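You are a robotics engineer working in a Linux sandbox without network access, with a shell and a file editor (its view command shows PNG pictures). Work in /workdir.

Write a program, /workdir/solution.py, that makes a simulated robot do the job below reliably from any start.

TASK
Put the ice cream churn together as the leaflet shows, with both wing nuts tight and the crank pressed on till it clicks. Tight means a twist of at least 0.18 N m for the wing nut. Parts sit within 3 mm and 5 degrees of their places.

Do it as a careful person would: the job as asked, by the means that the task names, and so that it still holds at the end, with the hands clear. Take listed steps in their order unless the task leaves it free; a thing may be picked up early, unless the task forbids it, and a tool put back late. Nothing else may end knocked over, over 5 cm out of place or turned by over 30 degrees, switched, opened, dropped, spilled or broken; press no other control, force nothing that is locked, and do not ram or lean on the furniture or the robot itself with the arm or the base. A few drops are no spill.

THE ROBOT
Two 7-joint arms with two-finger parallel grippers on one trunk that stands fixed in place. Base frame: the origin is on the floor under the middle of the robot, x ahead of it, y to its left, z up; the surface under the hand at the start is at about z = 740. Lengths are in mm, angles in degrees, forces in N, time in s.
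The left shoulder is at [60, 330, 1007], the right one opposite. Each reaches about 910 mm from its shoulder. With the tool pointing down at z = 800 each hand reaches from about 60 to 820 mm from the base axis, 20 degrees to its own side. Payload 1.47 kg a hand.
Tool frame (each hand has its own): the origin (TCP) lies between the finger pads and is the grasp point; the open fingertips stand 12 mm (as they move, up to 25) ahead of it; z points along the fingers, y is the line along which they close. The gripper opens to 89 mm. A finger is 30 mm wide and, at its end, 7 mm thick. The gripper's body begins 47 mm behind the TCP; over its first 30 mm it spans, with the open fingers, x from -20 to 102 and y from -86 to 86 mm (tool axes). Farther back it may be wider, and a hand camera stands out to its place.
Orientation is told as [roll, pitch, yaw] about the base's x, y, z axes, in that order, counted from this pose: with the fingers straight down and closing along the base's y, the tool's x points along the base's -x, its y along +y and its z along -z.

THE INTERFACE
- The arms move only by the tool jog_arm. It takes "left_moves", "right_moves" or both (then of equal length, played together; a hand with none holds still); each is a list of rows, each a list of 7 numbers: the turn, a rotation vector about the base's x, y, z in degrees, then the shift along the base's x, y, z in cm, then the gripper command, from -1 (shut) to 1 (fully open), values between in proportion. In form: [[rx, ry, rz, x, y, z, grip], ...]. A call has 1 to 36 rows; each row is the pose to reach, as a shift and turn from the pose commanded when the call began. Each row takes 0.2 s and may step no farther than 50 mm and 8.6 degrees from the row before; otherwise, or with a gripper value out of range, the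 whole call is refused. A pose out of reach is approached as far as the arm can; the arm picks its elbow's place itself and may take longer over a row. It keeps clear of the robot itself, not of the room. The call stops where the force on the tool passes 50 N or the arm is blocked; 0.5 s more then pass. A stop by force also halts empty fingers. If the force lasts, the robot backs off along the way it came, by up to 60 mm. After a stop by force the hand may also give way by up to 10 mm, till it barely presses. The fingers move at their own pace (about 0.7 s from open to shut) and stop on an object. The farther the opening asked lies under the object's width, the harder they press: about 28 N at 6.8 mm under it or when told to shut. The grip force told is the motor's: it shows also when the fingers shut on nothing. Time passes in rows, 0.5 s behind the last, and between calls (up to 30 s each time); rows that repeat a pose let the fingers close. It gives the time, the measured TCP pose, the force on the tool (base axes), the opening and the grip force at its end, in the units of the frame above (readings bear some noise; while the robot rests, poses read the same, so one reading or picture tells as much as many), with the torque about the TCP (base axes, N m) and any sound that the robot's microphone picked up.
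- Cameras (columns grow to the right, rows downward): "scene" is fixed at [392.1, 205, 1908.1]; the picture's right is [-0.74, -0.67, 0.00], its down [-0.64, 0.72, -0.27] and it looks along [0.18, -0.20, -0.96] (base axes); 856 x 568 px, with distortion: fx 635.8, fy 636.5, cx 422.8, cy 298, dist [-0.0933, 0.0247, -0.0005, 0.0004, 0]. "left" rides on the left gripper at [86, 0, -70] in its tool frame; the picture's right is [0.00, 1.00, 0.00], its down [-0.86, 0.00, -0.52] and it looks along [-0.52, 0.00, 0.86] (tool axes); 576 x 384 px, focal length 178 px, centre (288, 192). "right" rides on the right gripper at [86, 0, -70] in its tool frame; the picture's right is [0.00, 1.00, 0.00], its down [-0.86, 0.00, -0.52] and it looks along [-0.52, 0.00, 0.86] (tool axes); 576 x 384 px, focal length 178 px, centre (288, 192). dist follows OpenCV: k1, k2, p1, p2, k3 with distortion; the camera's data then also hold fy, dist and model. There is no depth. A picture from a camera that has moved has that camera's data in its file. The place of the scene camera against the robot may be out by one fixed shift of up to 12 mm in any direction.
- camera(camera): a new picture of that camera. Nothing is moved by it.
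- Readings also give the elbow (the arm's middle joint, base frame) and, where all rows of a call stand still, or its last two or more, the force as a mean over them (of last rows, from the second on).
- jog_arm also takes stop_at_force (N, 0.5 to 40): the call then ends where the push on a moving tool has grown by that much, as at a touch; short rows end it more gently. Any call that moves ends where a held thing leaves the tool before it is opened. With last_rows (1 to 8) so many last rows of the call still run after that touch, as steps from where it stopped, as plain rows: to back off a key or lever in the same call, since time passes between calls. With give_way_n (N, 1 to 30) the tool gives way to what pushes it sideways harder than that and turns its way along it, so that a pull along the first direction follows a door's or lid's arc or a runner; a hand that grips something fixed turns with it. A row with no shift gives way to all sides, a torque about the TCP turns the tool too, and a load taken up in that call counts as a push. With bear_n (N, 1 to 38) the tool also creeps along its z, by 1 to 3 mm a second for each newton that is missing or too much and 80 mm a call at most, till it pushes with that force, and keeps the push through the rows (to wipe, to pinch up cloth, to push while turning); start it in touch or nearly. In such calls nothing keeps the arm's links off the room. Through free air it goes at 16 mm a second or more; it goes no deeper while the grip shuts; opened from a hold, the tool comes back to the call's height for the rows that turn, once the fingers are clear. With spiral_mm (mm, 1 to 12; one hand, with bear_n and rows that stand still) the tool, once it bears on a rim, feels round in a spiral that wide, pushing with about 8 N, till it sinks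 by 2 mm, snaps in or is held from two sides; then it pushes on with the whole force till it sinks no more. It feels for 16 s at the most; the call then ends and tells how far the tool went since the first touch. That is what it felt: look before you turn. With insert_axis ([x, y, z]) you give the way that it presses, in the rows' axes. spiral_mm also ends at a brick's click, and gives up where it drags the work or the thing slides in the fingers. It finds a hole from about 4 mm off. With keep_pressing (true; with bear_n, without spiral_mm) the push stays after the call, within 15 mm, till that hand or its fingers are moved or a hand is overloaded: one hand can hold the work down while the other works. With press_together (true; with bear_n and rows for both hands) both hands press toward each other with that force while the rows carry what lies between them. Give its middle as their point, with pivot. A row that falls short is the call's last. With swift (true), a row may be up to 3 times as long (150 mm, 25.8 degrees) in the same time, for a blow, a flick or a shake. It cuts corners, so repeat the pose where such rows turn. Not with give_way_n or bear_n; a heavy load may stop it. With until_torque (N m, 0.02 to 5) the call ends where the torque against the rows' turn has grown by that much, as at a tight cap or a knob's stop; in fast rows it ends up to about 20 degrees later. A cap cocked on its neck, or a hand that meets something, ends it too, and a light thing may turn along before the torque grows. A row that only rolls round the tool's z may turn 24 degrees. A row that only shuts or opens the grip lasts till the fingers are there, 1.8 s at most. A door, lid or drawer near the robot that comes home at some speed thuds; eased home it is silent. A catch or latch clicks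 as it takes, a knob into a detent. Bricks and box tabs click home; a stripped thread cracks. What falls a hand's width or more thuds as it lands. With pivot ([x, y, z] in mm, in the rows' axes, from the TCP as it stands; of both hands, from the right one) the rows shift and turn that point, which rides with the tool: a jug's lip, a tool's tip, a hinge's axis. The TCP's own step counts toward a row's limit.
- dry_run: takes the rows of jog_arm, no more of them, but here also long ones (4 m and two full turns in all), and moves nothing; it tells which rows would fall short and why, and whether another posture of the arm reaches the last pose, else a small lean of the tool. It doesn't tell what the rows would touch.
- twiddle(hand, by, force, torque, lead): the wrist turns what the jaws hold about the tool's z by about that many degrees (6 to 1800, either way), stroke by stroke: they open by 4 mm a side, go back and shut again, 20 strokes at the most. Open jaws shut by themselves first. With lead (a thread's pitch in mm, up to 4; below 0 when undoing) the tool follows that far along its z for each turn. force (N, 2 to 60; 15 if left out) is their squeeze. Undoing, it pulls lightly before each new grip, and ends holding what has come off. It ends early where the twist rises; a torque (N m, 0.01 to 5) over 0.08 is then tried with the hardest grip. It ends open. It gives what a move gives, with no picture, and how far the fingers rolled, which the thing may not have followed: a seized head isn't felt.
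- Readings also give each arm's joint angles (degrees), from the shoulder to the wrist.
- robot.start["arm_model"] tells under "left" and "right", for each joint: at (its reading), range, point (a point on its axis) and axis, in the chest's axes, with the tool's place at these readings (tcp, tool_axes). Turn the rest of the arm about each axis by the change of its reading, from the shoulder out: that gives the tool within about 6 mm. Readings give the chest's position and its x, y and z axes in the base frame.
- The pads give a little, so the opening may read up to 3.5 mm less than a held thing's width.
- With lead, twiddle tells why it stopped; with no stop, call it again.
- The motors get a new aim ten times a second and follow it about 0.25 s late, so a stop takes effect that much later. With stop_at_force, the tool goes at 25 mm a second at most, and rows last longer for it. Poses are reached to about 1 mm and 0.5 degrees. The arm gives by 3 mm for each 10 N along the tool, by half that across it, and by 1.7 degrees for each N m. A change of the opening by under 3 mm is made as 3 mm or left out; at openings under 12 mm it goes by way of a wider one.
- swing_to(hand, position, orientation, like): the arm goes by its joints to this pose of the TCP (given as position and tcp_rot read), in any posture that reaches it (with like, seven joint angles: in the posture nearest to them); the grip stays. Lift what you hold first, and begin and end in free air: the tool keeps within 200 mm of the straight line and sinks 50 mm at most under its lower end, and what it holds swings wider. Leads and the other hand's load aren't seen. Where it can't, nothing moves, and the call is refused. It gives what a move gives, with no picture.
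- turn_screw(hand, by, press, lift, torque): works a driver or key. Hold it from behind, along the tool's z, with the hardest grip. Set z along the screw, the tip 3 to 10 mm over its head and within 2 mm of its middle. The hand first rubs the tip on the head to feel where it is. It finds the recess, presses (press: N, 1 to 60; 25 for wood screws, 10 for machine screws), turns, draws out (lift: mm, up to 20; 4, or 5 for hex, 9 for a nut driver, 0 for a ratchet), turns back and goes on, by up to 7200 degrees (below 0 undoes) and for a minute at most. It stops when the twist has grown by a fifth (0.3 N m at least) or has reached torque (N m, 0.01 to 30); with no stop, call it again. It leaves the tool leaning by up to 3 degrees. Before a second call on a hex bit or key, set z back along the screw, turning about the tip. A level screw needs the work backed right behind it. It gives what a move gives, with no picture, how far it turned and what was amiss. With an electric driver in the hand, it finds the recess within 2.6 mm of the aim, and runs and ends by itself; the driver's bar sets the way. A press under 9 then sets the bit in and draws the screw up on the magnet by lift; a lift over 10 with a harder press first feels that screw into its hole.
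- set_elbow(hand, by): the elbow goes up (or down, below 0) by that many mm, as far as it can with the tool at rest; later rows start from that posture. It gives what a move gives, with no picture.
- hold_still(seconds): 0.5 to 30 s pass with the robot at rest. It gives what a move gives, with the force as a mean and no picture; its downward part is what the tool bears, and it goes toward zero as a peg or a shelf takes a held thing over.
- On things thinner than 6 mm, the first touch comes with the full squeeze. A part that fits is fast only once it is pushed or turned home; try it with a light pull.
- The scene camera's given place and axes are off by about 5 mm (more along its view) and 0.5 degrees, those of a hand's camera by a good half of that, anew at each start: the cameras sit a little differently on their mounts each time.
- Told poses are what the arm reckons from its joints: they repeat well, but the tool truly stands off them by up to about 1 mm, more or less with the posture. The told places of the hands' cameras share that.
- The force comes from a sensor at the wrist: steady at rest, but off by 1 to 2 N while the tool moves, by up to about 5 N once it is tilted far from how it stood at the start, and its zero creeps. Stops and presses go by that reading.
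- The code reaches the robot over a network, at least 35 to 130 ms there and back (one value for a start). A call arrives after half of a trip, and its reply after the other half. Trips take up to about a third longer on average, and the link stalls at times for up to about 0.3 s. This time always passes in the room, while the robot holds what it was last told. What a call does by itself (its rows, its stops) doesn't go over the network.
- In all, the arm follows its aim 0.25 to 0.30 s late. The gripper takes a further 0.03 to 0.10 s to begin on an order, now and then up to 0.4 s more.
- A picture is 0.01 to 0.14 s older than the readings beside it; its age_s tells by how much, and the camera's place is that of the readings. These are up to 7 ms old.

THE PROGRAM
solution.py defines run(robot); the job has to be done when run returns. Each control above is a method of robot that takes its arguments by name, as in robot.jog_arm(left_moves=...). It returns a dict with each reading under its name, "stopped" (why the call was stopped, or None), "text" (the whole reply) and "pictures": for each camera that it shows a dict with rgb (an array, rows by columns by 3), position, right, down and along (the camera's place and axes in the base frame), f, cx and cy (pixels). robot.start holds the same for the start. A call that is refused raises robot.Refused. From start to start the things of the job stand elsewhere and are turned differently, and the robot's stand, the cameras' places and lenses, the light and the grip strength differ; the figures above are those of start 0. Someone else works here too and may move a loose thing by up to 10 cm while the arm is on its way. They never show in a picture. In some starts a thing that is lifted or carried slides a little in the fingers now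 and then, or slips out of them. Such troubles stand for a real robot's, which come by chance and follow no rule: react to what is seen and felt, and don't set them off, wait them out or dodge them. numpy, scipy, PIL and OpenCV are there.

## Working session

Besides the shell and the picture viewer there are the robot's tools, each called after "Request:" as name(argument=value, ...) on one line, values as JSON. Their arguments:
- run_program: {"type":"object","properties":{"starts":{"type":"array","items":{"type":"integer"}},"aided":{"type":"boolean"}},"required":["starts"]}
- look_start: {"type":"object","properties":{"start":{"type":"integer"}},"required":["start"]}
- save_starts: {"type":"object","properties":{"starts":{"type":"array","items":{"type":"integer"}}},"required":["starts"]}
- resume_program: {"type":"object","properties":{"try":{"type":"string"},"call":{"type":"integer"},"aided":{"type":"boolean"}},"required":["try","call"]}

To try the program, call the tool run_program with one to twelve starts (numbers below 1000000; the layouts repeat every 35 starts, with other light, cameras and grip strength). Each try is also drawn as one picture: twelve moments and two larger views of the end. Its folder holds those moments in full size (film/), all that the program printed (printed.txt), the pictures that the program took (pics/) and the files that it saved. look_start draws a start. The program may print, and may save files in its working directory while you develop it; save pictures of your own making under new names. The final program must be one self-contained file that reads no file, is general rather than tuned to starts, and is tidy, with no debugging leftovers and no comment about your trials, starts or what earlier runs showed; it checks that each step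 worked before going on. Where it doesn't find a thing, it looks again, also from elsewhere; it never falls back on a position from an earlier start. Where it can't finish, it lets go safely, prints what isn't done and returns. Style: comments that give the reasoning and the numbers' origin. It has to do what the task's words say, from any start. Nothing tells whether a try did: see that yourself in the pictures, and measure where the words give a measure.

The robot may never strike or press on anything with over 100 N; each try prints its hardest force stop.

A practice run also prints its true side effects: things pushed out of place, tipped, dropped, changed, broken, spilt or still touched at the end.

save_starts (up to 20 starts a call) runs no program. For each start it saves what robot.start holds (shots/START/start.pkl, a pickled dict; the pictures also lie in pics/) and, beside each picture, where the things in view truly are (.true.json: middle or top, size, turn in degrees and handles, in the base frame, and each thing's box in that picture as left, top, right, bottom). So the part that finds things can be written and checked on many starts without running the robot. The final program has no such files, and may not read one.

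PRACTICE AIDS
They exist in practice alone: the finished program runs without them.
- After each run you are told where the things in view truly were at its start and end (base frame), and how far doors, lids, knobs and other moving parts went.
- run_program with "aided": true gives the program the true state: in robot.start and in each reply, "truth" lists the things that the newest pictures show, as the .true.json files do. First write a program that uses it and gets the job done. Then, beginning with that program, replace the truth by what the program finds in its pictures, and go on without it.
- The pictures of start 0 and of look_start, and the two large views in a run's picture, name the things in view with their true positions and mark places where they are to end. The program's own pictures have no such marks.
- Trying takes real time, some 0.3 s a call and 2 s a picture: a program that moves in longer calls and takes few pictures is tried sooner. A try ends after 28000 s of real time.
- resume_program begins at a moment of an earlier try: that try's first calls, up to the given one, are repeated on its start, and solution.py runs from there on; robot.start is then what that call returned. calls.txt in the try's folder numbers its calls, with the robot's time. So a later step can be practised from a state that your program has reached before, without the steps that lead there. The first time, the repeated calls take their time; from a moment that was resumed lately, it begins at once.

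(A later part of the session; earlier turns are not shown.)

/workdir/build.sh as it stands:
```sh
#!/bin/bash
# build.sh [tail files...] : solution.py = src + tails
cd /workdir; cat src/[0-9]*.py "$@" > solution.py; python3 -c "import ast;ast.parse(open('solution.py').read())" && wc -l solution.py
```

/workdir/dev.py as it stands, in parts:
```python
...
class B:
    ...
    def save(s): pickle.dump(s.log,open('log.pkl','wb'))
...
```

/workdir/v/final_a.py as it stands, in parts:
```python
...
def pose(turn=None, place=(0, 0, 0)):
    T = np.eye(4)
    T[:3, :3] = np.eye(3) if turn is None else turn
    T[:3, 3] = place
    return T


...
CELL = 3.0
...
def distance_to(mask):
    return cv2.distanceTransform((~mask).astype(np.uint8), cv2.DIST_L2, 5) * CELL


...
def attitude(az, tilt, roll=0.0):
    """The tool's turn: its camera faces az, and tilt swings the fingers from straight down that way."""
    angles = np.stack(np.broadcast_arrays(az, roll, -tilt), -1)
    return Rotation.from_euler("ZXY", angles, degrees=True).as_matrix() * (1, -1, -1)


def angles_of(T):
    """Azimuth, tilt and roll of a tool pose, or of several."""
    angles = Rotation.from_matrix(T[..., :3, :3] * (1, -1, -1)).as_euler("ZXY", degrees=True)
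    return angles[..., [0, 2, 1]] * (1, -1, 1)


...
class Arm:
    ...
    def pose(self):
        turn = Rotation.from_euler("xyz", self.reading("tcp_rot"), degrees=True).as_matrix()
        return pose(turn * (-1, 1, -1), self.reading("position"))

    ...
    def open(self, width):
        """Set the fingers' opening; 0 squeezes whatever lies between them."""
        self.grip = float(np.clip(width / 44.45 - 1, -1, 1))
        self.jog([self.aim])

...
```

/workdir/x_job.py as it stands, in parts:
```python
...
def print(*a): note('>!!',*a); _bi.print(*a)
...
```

```bash
cd /workdir && cp -r src v/src_ctx10 && python3 - <<'E'
import re
p='src/45_room.py'; s=open(p).read()
old='''    return cv2.distanceTransform((~mask).astype(np.uint8), cv2.DIST_L2, 5) * CELL
'''
new='''    cells = cv2.distanceTransform((~mask).astype(np.uint8), cv2.DIST_L2, 5)
    return np.minimum(cells, mask.size) * CELL          # an empty mask gives the largest float
'''
assert s.count(old)==1; open(p,'w').write(s.replace(old,new))
p='src/50_arm.py'; s=open(p).read()
old='''    angles = Rotation.from_matrix(T[..., :3, :3] * (1, -1, -1)).as_euler("ZXY", degrees=True)
    return angles[..., [0, 2, 1]] * (1, -1, 1)
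'''
new='''    R = T[..., :3, :3]
    az, tilt = np.arctan2(R[..., 0, 1], -R[..., 1, 1]), np.arctan2(R[..., 2, 0], -R[..., 2, 2])
    roll = np.arctan2(-R[..., 2, 1], np.hypot(R[..., 0, 1], R[..., 1, 1]))
    return np.degrees(np.stack([az, tilt, roll], -1))
'''
assert s.count(old)==1; open(p,'w').write(s.replace(old,new))
E
./build.sh && python3 -W error - <<'E'
import importlib.util, numpy as np
from scipy.spatial.transform import Rotation
def load(p,n):
    sp=importlib.util.spec_from_file_location(n,p); m=importlib.util.module_from_spec(sp); sp.loader.exec_module(m); return m
a=load('/workdir/v/final_a.py','a'); b=load('/workdir/solution.py','b')
R=Rotation.random(20000,random_state=1).as_matrix()
print('max diff',np.abs(a.angles_of(R)-b.angles_of(R)).max(), b.angles_of(R).shape, b.angles_of(b.pose(R[0])), a.angles_of(a.pose(R[0])))
print(b.angles_of(b.attitude(10,20,90)))
m=np.zeros((50,60),bool); print(b.distance_to(m).max(), b.distance_to(m).dtype); m[3,4]=1; print(np.abs(a.distance_to(m)-b.distance_to(m)).max())
E
diff v/final_a.py solution.py; grep -n -i -E "start [0-9]|trial|earlier run|debug|todo|truth|open\(|pickle" solution.py
```

```text
2171 solution.py
max diff 7.958078640513122e-13 (20000, 3) [-65.96213108 -62.41229126  39.72500369] [-65.96213108 -62.41229126  39.72500369]
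[ 9.46232221 18.43494882 90.        ]
9000.0 float32
0.0
835c835,836
<     return cv2.distanceTransform((~mask).astype(np.uint8), cv2.DIST_L2, 5) * CELL
---
>     cells = cv2.distanceTransform((~mask).astype(np.uint8), cv2.DIST_L2, 5)
>     return np.minimum(cells, mask.size) * CELL          # an empty mask gives the largest float
1079,1080c1080,1083
<     angles = Rotation.from_matrix(T[..., :3, :3] * (1, -1, -1)).as_euler("ZXY", degrees=True)
<     return angles[..., [0, 2, 1]] * (1, -1, 1)
---
>     R = T[..., :3, :3]
>     az, tilt = np.arctan2(R[..., 0, 1], -R[..., 1, 1]), np.arctan2(R[..., 2, 0], -R[..., 2, 2])
>     roll = np.arctan2(-R[..., 2, 1], np.hypot(R[..., 0, 1], R[..., 1, 1]))
>     return np.degrees(np.stack([az, tilt, roll], -1))
1225:    def open(self, width):
1790:        arm.open(opening_for(move.pinch))
1814:        arm.open(0)
1835:        arm.open(max(arm.opening, arm.held_width) + 18)
1953:        arm.open(0)
2023:        arm.open(25)
2027:        arm.open(0)
2083:        arm.open(44)
2093:            arm.open(0)
2108:            arm.open(44)
```

Request:
run_program(starts=[362,363,364,365,366,367,368,369,370,371,372,373])

```text
start 362: the program ran to its end; ended at 1128 s after 595 calls; force stops 1, the hardest at 50 N; side effects: none; picture: runs/038_start362/film.png
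truly, at the start (base frame, mm): cream can middle [750.0, 197.0, 792.0], turned -100.0 degrees; dasher middle [594.0, 419.0, 809.0], turned 156.0 degrees; can lid middle [593.0, 189.0, 752.0], turned 72.0 degrees; gear bridge middle [778.0, -304.0, 761.0], turned -3.0 degrees; wing nut middle [499.0, 23.0, 747.0], turned -85.0 degrees; wing nut middle [573.0, -93.0, 747.0], turned -166.0 degrees; crank middle [547.0, -222.0, 752.0], turned -141.0 degrees; ice cream pail middle [705.0, 0.0, 816.0], turned -90.0 degrees
truly, at the end (base frame, mm): cream can middle [706.0, -2.0, 804.0], turned -75.0 degrees; can lid middle [706.0, -2.0, 861.0], turned 72.0 degrees; gear bridge middle [705.0, -3.0, 898.0], turned 90.0 degrees; wing nut middle [706.0, 95.0, 896.0], turned 56.0 degrees; wing nut middle [704.0, -99.0, 896.0], turned 128.0 degrees; crank middle [705.0, -33.0, 929.0], turned -90.0 degrees
can: it slipped out of the fingers
can: the arm met something
can: the fingers came down on something
The churn is put together.

start 363: the program ran to its end; ended at 904 s after 459 calls; force stops 0; side effects: none; picture: runs/038_start363/film.png
truly, at the start (base frame, mm): cream can middle [728.0, 194.0, 792.0], turned 52.0 degrees; dasher middle [723.0, 345.0, 809.0], turned 113.0 degrees; can lid middle [442.0, 190.0, 752.0], turned -130.0 degrees; gear bridge middle [463.0, -207.0, 761.0], turned 116.0 degrees; wing nut middle [479.0, 48.0, 747.0], turned 108.0 degrees; wing nut middle [785.0, -158.0, 747.0], turned 49.0 degrees; crank middle [641.0, -372.0, 752.0], turned 90.0 degrees; ice cream pail middle [655.0, 0.0, 816.0], turned -90.0 degrees
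truly, at the end (base frame, mm): cream can middle [657.0, 1.0, 804.0], turned 47.0 degrees; can lid middle [657.0, 2.0, 861.0], turned -150.0 degrees; gear bridge middle [657.0, 1.0, 898.0], turned 90.0 degrees; wing nut middle [656.0, 97.0, 896.0], turned 70.0 degrees; wing nut middle [656.0, -97.0, 896.0], turned 84.0 degrees; crank middle [657.0, -30.0, 929.0], turned -89.0 degrees
The churn is put together.

start 364: the program ran to its end; ended at 871 s after 459 calls; force stops 0; side effects: none; picture: runs/038_start364/film.png
truly, at the start (base frame, mm): cream can middle [677.0, 237.0, 792.0], turned 93.0 degrees; dasher middle [547.0, 302.0, 809.0], turned -26.0 degrees; can lid middle [445.0, -27.0, 752.0], turned -70.0 degrees; gear bridge middle [741.0, -232.0, 761.0], turned -86.0 degrees; wing nut middle [561.0, -306.0, 747.0], turned 89.0 degrees; wing nut middle [494.0, -125.0, 747.0], turned 137.0 degrees; crank middle [607.0, -221.0, 752.0], turned 137.0 degrees; wafer tin middle [665.0, 610.0, 800.0], turned -62.0 degrees; ice cream pail middle [605.0, 50.0, 816.0], turned -90.0 degrees
truly, at the end (base frame, mm): cream can middle [607.0, 50.0, 804.0], turned 67.0 degrees; can lid middle [607.0, 49.0, 861.0], turned -73.0 degrees; gear bridge middle [607.0, 50.0, 898.0], turned -91.0 degrees; wing nut middle [605.0, -47.0, 896.0], turned 73.0 degrees; wing nut middle [607.0, 147.0, 896.0], turned 43.0 degrees; crank middle [608.0, 19.0, 929.0], turned -89.0 degrees
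lid: it slipped out of the fingers
The churn is put together.

start 365: the program ran to its end; ended at 1524 s after 863 calls; force stops 0; side effects: none; picture: runs/038_start365/film.png
truly, at the start (base frame, mm): cream can middle [679.0, 406.0, 792.0], turned 171.0 degrees; dasher middle [624.0, 314.0, 809.0], turned -10.0 degrees; can lid middle [567.0, -167.0, 752.0], turned 125.0 degrees; gear bridge middle [733.0, -207.0, 761.0], turned 99.0 degrees; wing nut middle [530.0, 21.0, 747.0], turned 100.0 degrees; wing nut middle [538.0, -348.0, 747.0], turned -54.0 degrees; crank middle [792.0, 74.0, 752.0], turned 83.0 degrees
truly, at the end (base frame, mm): cream can middle [621.0, 50.0, 804.0], turned 124.0 degrees; can lid middle [622.0, 51.0, 861.0], turned 151.0 degrees; gear bridge middle [621.0, 51.0, 898.0], turned 91.0 degrees; wing nut middle [619.0, 148.0, 896.0], turned 26.0 degrees; wing nut middle [621.0, -46.0, 896.0], turned 72.0 degrees; crank middle [622.0, 20.0, 929.0], turned -88.0 degrees
lid: it slipped out of the fingers
left wing nut: the fingers did not close on it
The churn is put together.

start 366: the program ran to its end; ended at 975 s after 531 calls; force stops 0; side effects: none; picture: runs/038_start366/film.png
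truly, at the start (base frame, mm): cream can middle [456.0, 164.0, 792.0], turned 50.0 degrees; dasher middle [796.0, 251.0, 809.0], turned -81.0 degrees; can lid middle [481.0, 36.0, 752.0], turned 57.0 degrees; gear bridge middle [777.0, -188.0, 761.0], turned -86.0 degrees; wing nut middle [529.0, -83.0, 747.0], turned 0.0 degrees; wing nut middle [619.0, -104.0, 747.0], turned 82.0 degrees; crank middle [564.0, -215.0, 752.0], turned -178.0 degrees; ice cream pail middle [655.0, 100.0, 816.0], turned -90.0 degrees
truly, at the end (base frame, mm): cream can middle [655.0, 99.0, 804.0], turned 56.0 degrees; can lid middle [656.0, 99.0, 861.0], turned 65.0 degrees; gear bridge middle [655.0, 99.0, 898.0], turned -88.0 degrees; wing nut middle [652.0, 196.0, 896.0], turned 42.0 degrees; wing nut middle [658.0, 2.0, 896.0], turned 74.0 degrees; crank middle [656.0, 68.0, 929.0], turned -88.0 degrees
can: it slipped out of the fingers
can: it slipped out of the fingers
bridge: it slipped out of the fingers
The churn is put together.

start 367: the program ran to its end; ended at 914 s after 483 calls; force stops 0; side effects: none; picture: runs/038_start367/film.png
truly, at the start (base frame, mm): cream can middle [760.0, 210.0, 792.0], turned 133.0 degrees; dasher middle [715.0, 321.0, 809.0], turned 164.0 degrees; can lid middle [492.0, 163.0, 752.0], turned -149.0 degrees; gear bridge middle [631.0, -273.0, 761.0], turned -120.0 degrees; wing nut middle [383.0, -251.0, 747.0], turned -139.0 degrees; wing nut middle [487.0, -124.0, 747.0], turned -40.0 degrees; crank middle [802.0, -168.0, 752.0], turned 75.0 degrees; wafer tin middle [715.0, 560.0, 800.0], turned -62.0 degrees; ice cream pail middle [655.0, 0.0, 816.0], turned -90.0 degrees
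truly, at the end (base frame, mm): cream can middle [656.0, 0.0, 804.0], turned 136.0 degrees; can lid middle [656.0, -1.0, 861.0], turned 177.0 degrees; gear bridge middle [656.0, 0.0, 898.0], turned -89.0 degrees; wing nut middle [656.0, -97.0, 896.0], turned 100.0 degrees; wing nut middle [655.0, 97.0, 896.0], turned 24.0 degrees; crank middle [656.0, -31.0, 929.0], turned -90.0 degrees
right wing nut: it has been moved
The churn is put together.

start 368: the program ran to its end; ended at 1169 s after 621 calls; force stops 0; side effects: none; picture: runs/038_start368/film.png
truly, at the start (base frame, mm): cream can middle [751.0, 217.0, 792.0], turned 76.0 degrees; dasher middle [659.0, 393.0, 809.0], turned -179.0 degrees; can lid middle [374.0, 137.0, 752.0], turned 52.0 degrees; gear bridge middle [740.0, -260.0, 761.0], turned -97.0 degrees; wing nut middle [612.0, -306.0, 747.0], turned -150.0 degrees; wing nut middle [542.0, -68.0, 747.0], turned 80.0 degrees; crank middle [465.0, -153.0, 752.0], turned 82.0 degrees; ice cream pail middle [655.0, 0.0, 816.0], turned -90.0 degrees
truly, at the end (base frame, mm): cream can middle [657.0, 1.0, 804.0], turned -131.0 degrees; can lid middle [657.0, 0.0, 861.0], turned 41.0 degrees; gear bridge middle [656.0, 1.0, 898.0], turned -90.0 degrees; wing nut middle [656.0, -96.0, 896.0], turned 102.0 degrees; wing nut middle [656.0, 98.0, 896.0], turned -6.0 degrees; crank middle [657.0, -30.0, 929.0], turned -88.0 degrees
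can: it slipped out of the fingers
can: there is no free way
can: it slipped out of the fingers
right wing nut: there is no free way
left wing nut: the fingers did not close on the wings
The churn is put together.

start 369: the program ran to its end; ended at 878 s after 459 calls; force stops 0; side effects: none; picture: runs/038_start369/film.png
truly, at the start (base frame, mm): cream can middle [629.0, 301.0, 792.0], turned 26.0 degrees; dasher middle [500.0, -11.0, 809.0], turned -73.0 degrees; can lid middle [573.0, 168.0, 752.0], turned -168.0 degrees; gear bridge middle [702.0, -347.0, 761.0], turned -87.0 degrees; wing nut middle [500.0, -424.0, 747.0], turned -96.0 degrees; wing nut middle [447.0, -153.0, 747.0], turned 78.0 degrees; crank middle [597.0, -247.0, 752.0], turned -115.0 degrees; ice cream pail middle [655.0, -50.0, 816.0], turned -90.0 degrees
truly, at the end (base frame, mm): cream can middle [656.0, -50.0, 804.0], turned -14.0 degrees; can lid middle [656.0, -49.0, 861.0], turned -161.0 degrees; gear bridge middle [657.0, -49.0, 898.0], turned -90.0 degrees; wing nut middle [657.0, -147.0, 896.0], turned 37.0 degrees; wing nut middle [656.0, 47.0, 896.0], turned 41.0 degrees; crank middle [657.0, -80.0, 929.0], turned -90.0 degrees
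right wing nut: it slipped out of the fingers
The churn is put together.

start 370: the program ran to its end; ended at 963 s after 503 calls; force stops 0; side effects: none; picture: runs/038_start370/film.png
truly, at the start (base frame, mm): cream can middle [460.0, 62.0, 792.0], turned 126.0 degrees; dasher middle [749.0, 254.0, 809.0], turned 17.0 degrees; can lid middle [606.0, 423.0, 752.0], turned 86.0 degrees; gear bridge middle [741.0, -220.0, 761.0], turned -84.0 degrees; wing nut middle [568.0, -162.0, 747.0], turned 13.0 degrees; wing nut middle [433.0, -76.0, 747.0], turned -123.0 degrees; crank middle [781.0, 12.0, 752.0], turned 79.0 degrees; ice cream pail middle [655.0, 50.0, 816.0], turned -90.0 degrees; toffee tin middle [715.0, -510.0, 790.0], turned -118.0 degrees
truly, at the end (base frame, mm): cream can middle [620.0, 54.0, 804.0], turned 111.0 degrees; can lid middle [619.0, 54.0, 861.0], turned 62.0 degrees; gear bridge middle [619.0, 55.0, 898.0], turned -90.0 degrees; wing nut middle [619.0, -43.0, 896.0], turned 73.0 degrees; wing nut middle [618.0, 151.0, 896.0], turned 73.0 degrees; crank middle [619.0, 24.0, 929.0], turned -89.0 degrees
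The churn is put together.

start 371: the program ran to its end; ended at 875 s after 469 calls; force stops 1, the hardest at 52 N; side effects: none; picture: runs/038_start371/film.png
truly, at the start (base frame, mm): cream can middle [746.0, -53.0, 792.0], turned 93.0 degrees; dasher middle [686.0, 308.0, 809.0], turned 51.0 degrees; can lid middle [552.0, 122.0, 752.0], turned 92.0 degrees; gear bridge middle [721.0, -348.0, 761.0], turned -69.0 degrees; wing nut middle [422.0, 12.0, 747.0], turned -20.0 degrees; wing nut middle [534.0, -254.0, 747.0], turned 38.0 degrees; crank middle [592.0, -393.0, 752.0], turned -145.0 degrees; ice cream pail middle [605.0, -50.0, 816.0], turned -90.0 degrees; toffee tin middle [665.0, -610.0, 790.0], turned -118.0 degrees; sprinkle crock middle [885.0, -395.0, 800.0], turned -107.0 degrees; cone tin middle [875.0, -570.0, 830.0], turned -116.0 degrees
truly, at the end (base frame, mm): cream can middle [605.0, -48.0, 804.0], turned 122.0 degrees; can lid middle [605.0, -48.0, 861.0], turned 31.0 degrees; gear bridge middle [605.0, -48.0, 898.0], turned -92.0 degrees; wing nut middle [606.0, 49.0, 896.0], turned 41.0 degrees; wing nut middle [602.0, -145.0, 896.0], turned 68.0 degrees; crank middle [605.0, -79.0, 929.0], turned -89.0 degrees; wafer tin middle [665.0, 510.0, 800.0], turned -62.0 degrees
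left wing nut: it has been moved
The churn is put together.

start 372: the program ran to its end; ended at 883 s after 436 calls; force stops 0; side effects: none; picture: runs/038_start372/film.png
truly, at the start (base frame, mm): cream can middle [668.0, 255.0, 792.0], turned 66.0 degrees; dasher middle [550.0, 287.0, 809.0], turned 41.0 degrees; can lid middle [590.0, 125.0, 752.0], turned -174.0 degrees; gear bridge middle [481.0, -336.0, 761.0], turned 159.0 degrees; wing nut middle [378.0, 76.0, 747.0], turned 95.0 degrees; wing nut middle [483.0, 72.0, 747.0], turned 102.0 degrees; crank middle [396.0, -34.0, 752.0], turned 17.0 degrees; ice cream pail middle [605.0, -50.0, 816.0], turned -90.0 degrees
truly, at the end (base frame, mm): cream can middle [605.0, -51.0, 804.0], turned 11.0 degrees; can lid middle [606.0, -51.0, 861.0], turned 179.0 degrees; gear bridge middle [605.0, -50.0, 898.0], turned 90.0 degrees; wing nut middle [605.0, 47.0, 896.0], turned 55.0 degrees; wing nut middle [605.0, -147.0, 896.0], turned 86.0 degrees; crank middle [605.0, -81.0, 929.0], turned -89.0 degrees; wafer tin middle [665.0, 510.0, 800.0], turned -62.0 degrees
The churn is put together.

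start 373: the program ran to its end; ended at 894 s after 446 calls; force stops 0; side effects: none; picture: runs/038_start373/film.png
truly, at the start (base frame, mm): cream can middle [775.0, 129.0, 792.0], turned -61.0 degrees; dasher middle [461.0, 230.0, 809.0], turned 115.0 degrees; can lid middle [388.0, 6.0, 752.0], turned -159.0 degrees; gear bridge middle [778.0, -427.0, 761.0], turned 89.0 degrees; wing nut middle [673.0, -448.0, 747.0], turned 106.0 degrees; wing nut middle [629.0, -295.0, 747.0], turned 61.0 degrees; crank middle [469.0, -332.0, 752.0], turned -102.0 degrees; ice cream pail middle [655.0, -100.0, 816.0], turned -90.0 degrees
truly, at the end (base frame, mm): cream can middle [655.0, -100.0, 804.0], turned -122.0 degrees; can lid middle [655.0, -100.0, 861.0], turned -164.0 degrees; gear bridge middle [654.0, -101.0, 898.0], turned 90.0 degrees; wing nut middle [654.0, -197.0, 896.0], turned 89.0 degrees; wing nut middle [655.0, -3.0, 896.0], turned 69.0 degrees; crank middle [654.0, -132.0, 929.0], turned -90.0 degrees
The churn is put together.
```

```bash
cd /workdir && ./build.sh && cp solution.py v/final_b.py; grep -l -i warning runs/038_*/printed.txt; ls runs/038_start371 runs/038_start371/film; head -5 runs/038_start371/calls.txt | cut -c1-300; for s in 362 371; do echo == $s; grep -n -i -E "force|stop|block" runs/038_start$s/calls.txt | cut -c1-260 | head -40; done; cat runs/038_*/printed.txt | sort | uniq -c | sort -rn
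```

```text
2171 solution.py
runs/038_start371:
calls.txt
film
film.png
pics
printed.txt
solution.py

runs/038_start371/film:
00_0s.png
01_22s.png
02_87s.png
03_118s.png
04_153s.png
05_214s.png
06_270s.png
07_383s.png
08_473s.png
09_583s.png
10_808s.png
11_875s.png
1 5.0 s jog_arm
2 6.0 s jog_arm
3 11.1 s jog_arm
4 12.1 s jog_arm
5 14.1 s jog_arm
== 362
== 371
     12 The churn is put together.
      5 can: it slipped out of the fingers
      2 lid: it slipped out of the fingers
      1 right wing nut: there is no free way
      1 right wing nut: it slipped out of the fingers
      1 right wing nut: it has been moved
      1 left wing nut: the fingers did not close on the wings
      1 left wing nut: the fingers did not close on it
      1 left wing nut: it has been moved
      1 can: there is no free way
      1 can: the fingers came down on something
      1 can: the arm met something
      1 bridge: it slipped out of the fingers
```

View /workdir/runs/038_start362/film.png

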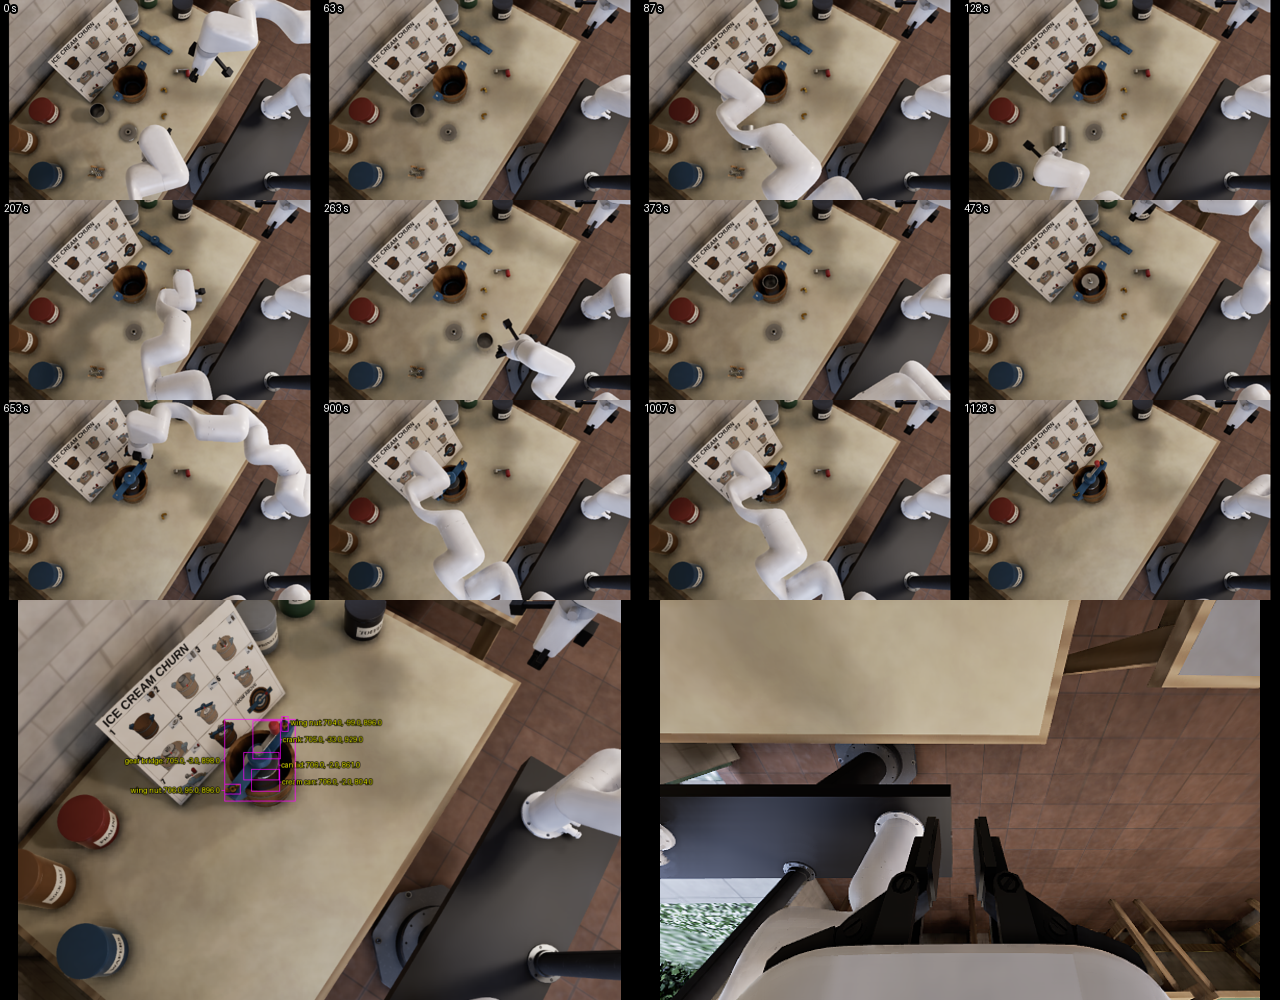

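View /workdir/runs/038_start371/film.png

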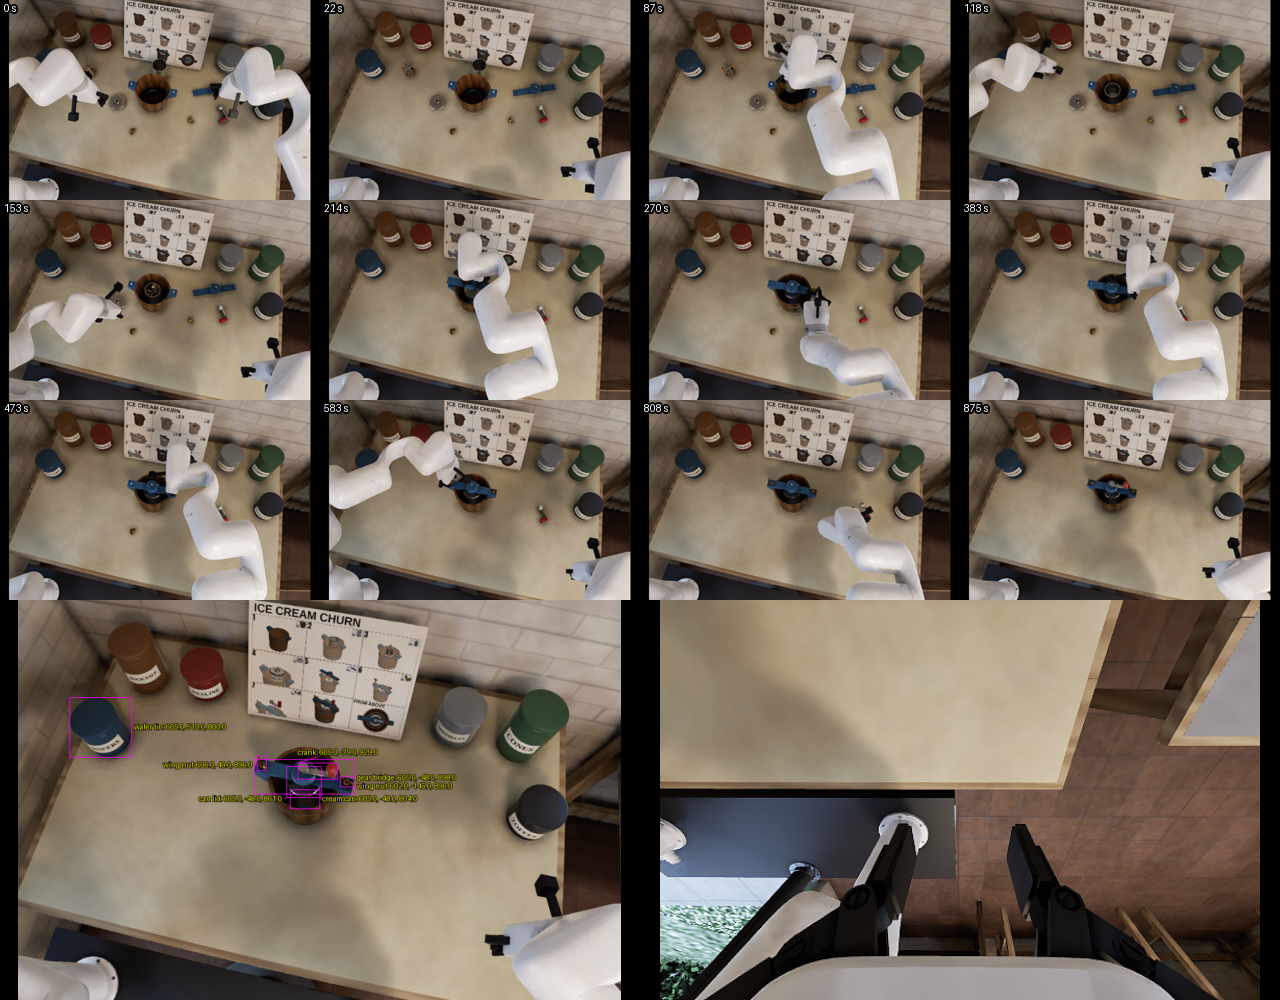

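```bash
cd /workdir && cmp solution.py runs/038_start373/solution.py && echo "same file as run 038"; python3 - <<'E'
import glob
from PIL import Image, ImageDraw
W,H=452,300
M=Image.new('RGB',(W*4,H*3))
for i,s in enumerate(range(362,374)):
    f=sorted(glob.glob(f'runs/038_start{s}/film/*.png'))[-1]
    im=Image.open(f).convert('RGB').resize((W,H),Image.LANCZOS)
    d=ImageDraw.Draw(im); d.rectangle((0,0,34,14),fill='black'); d.text((3,1),str(s),fill='white')
    M.paste(im,(W*(i%4),H*(i//4)))
M.save('/tmp/ends038.png')
E
```

```text
same file as run 038
```

View /tmp/ends038.png

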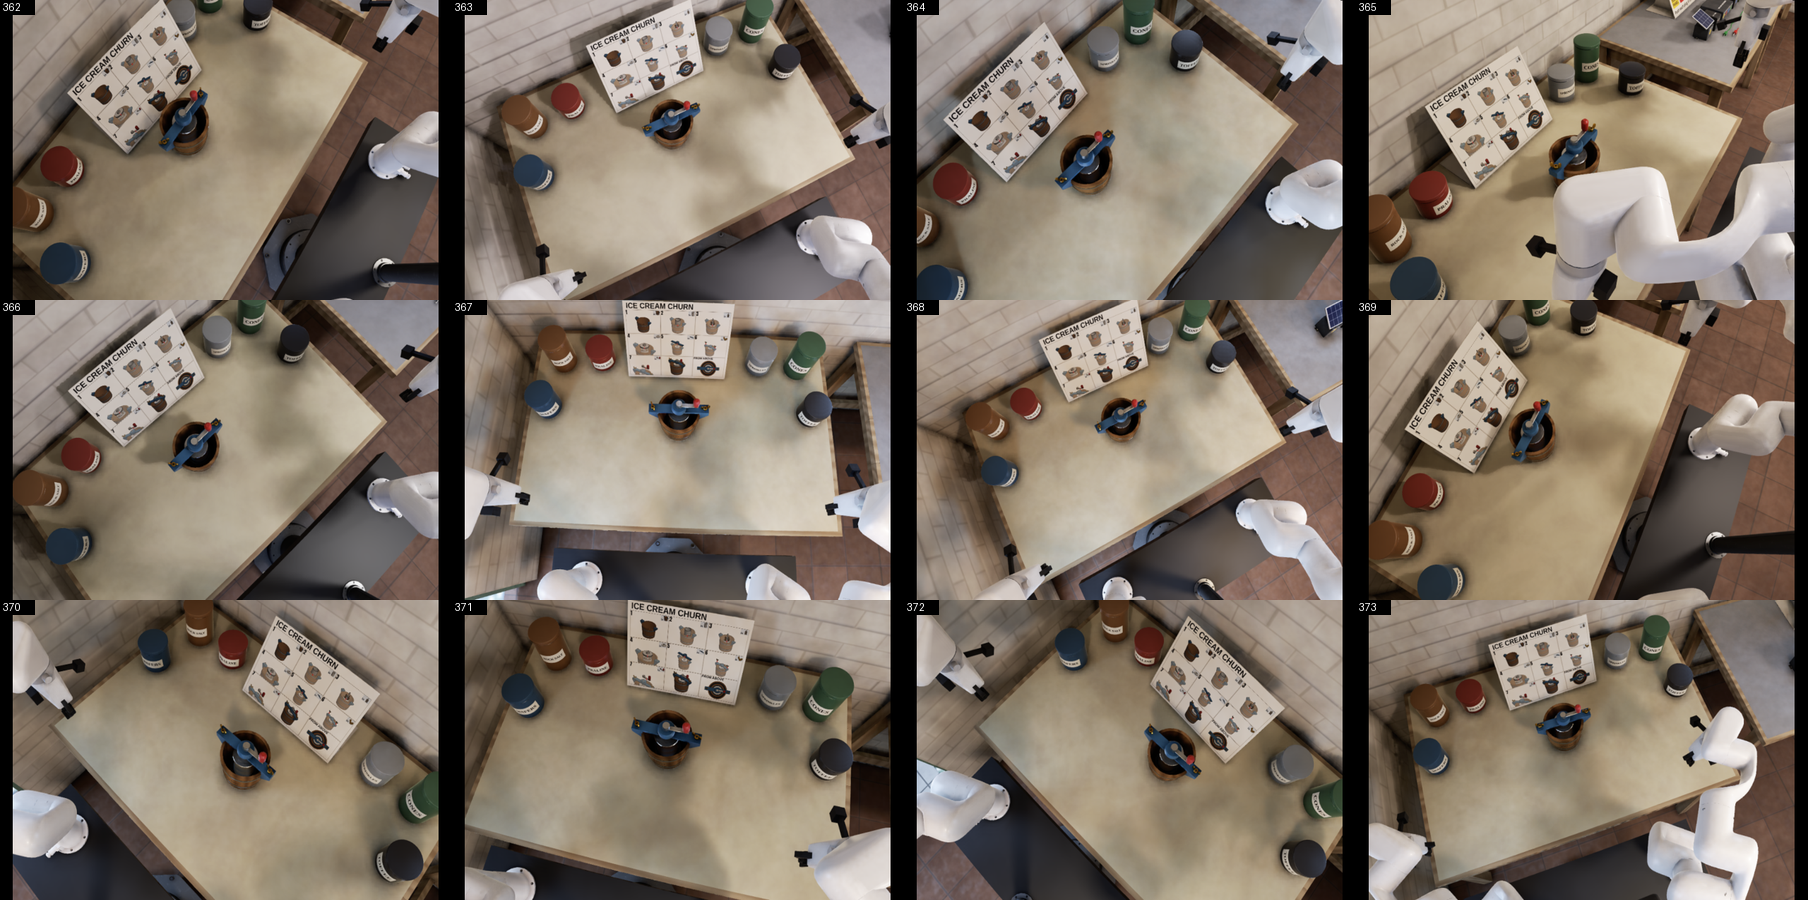

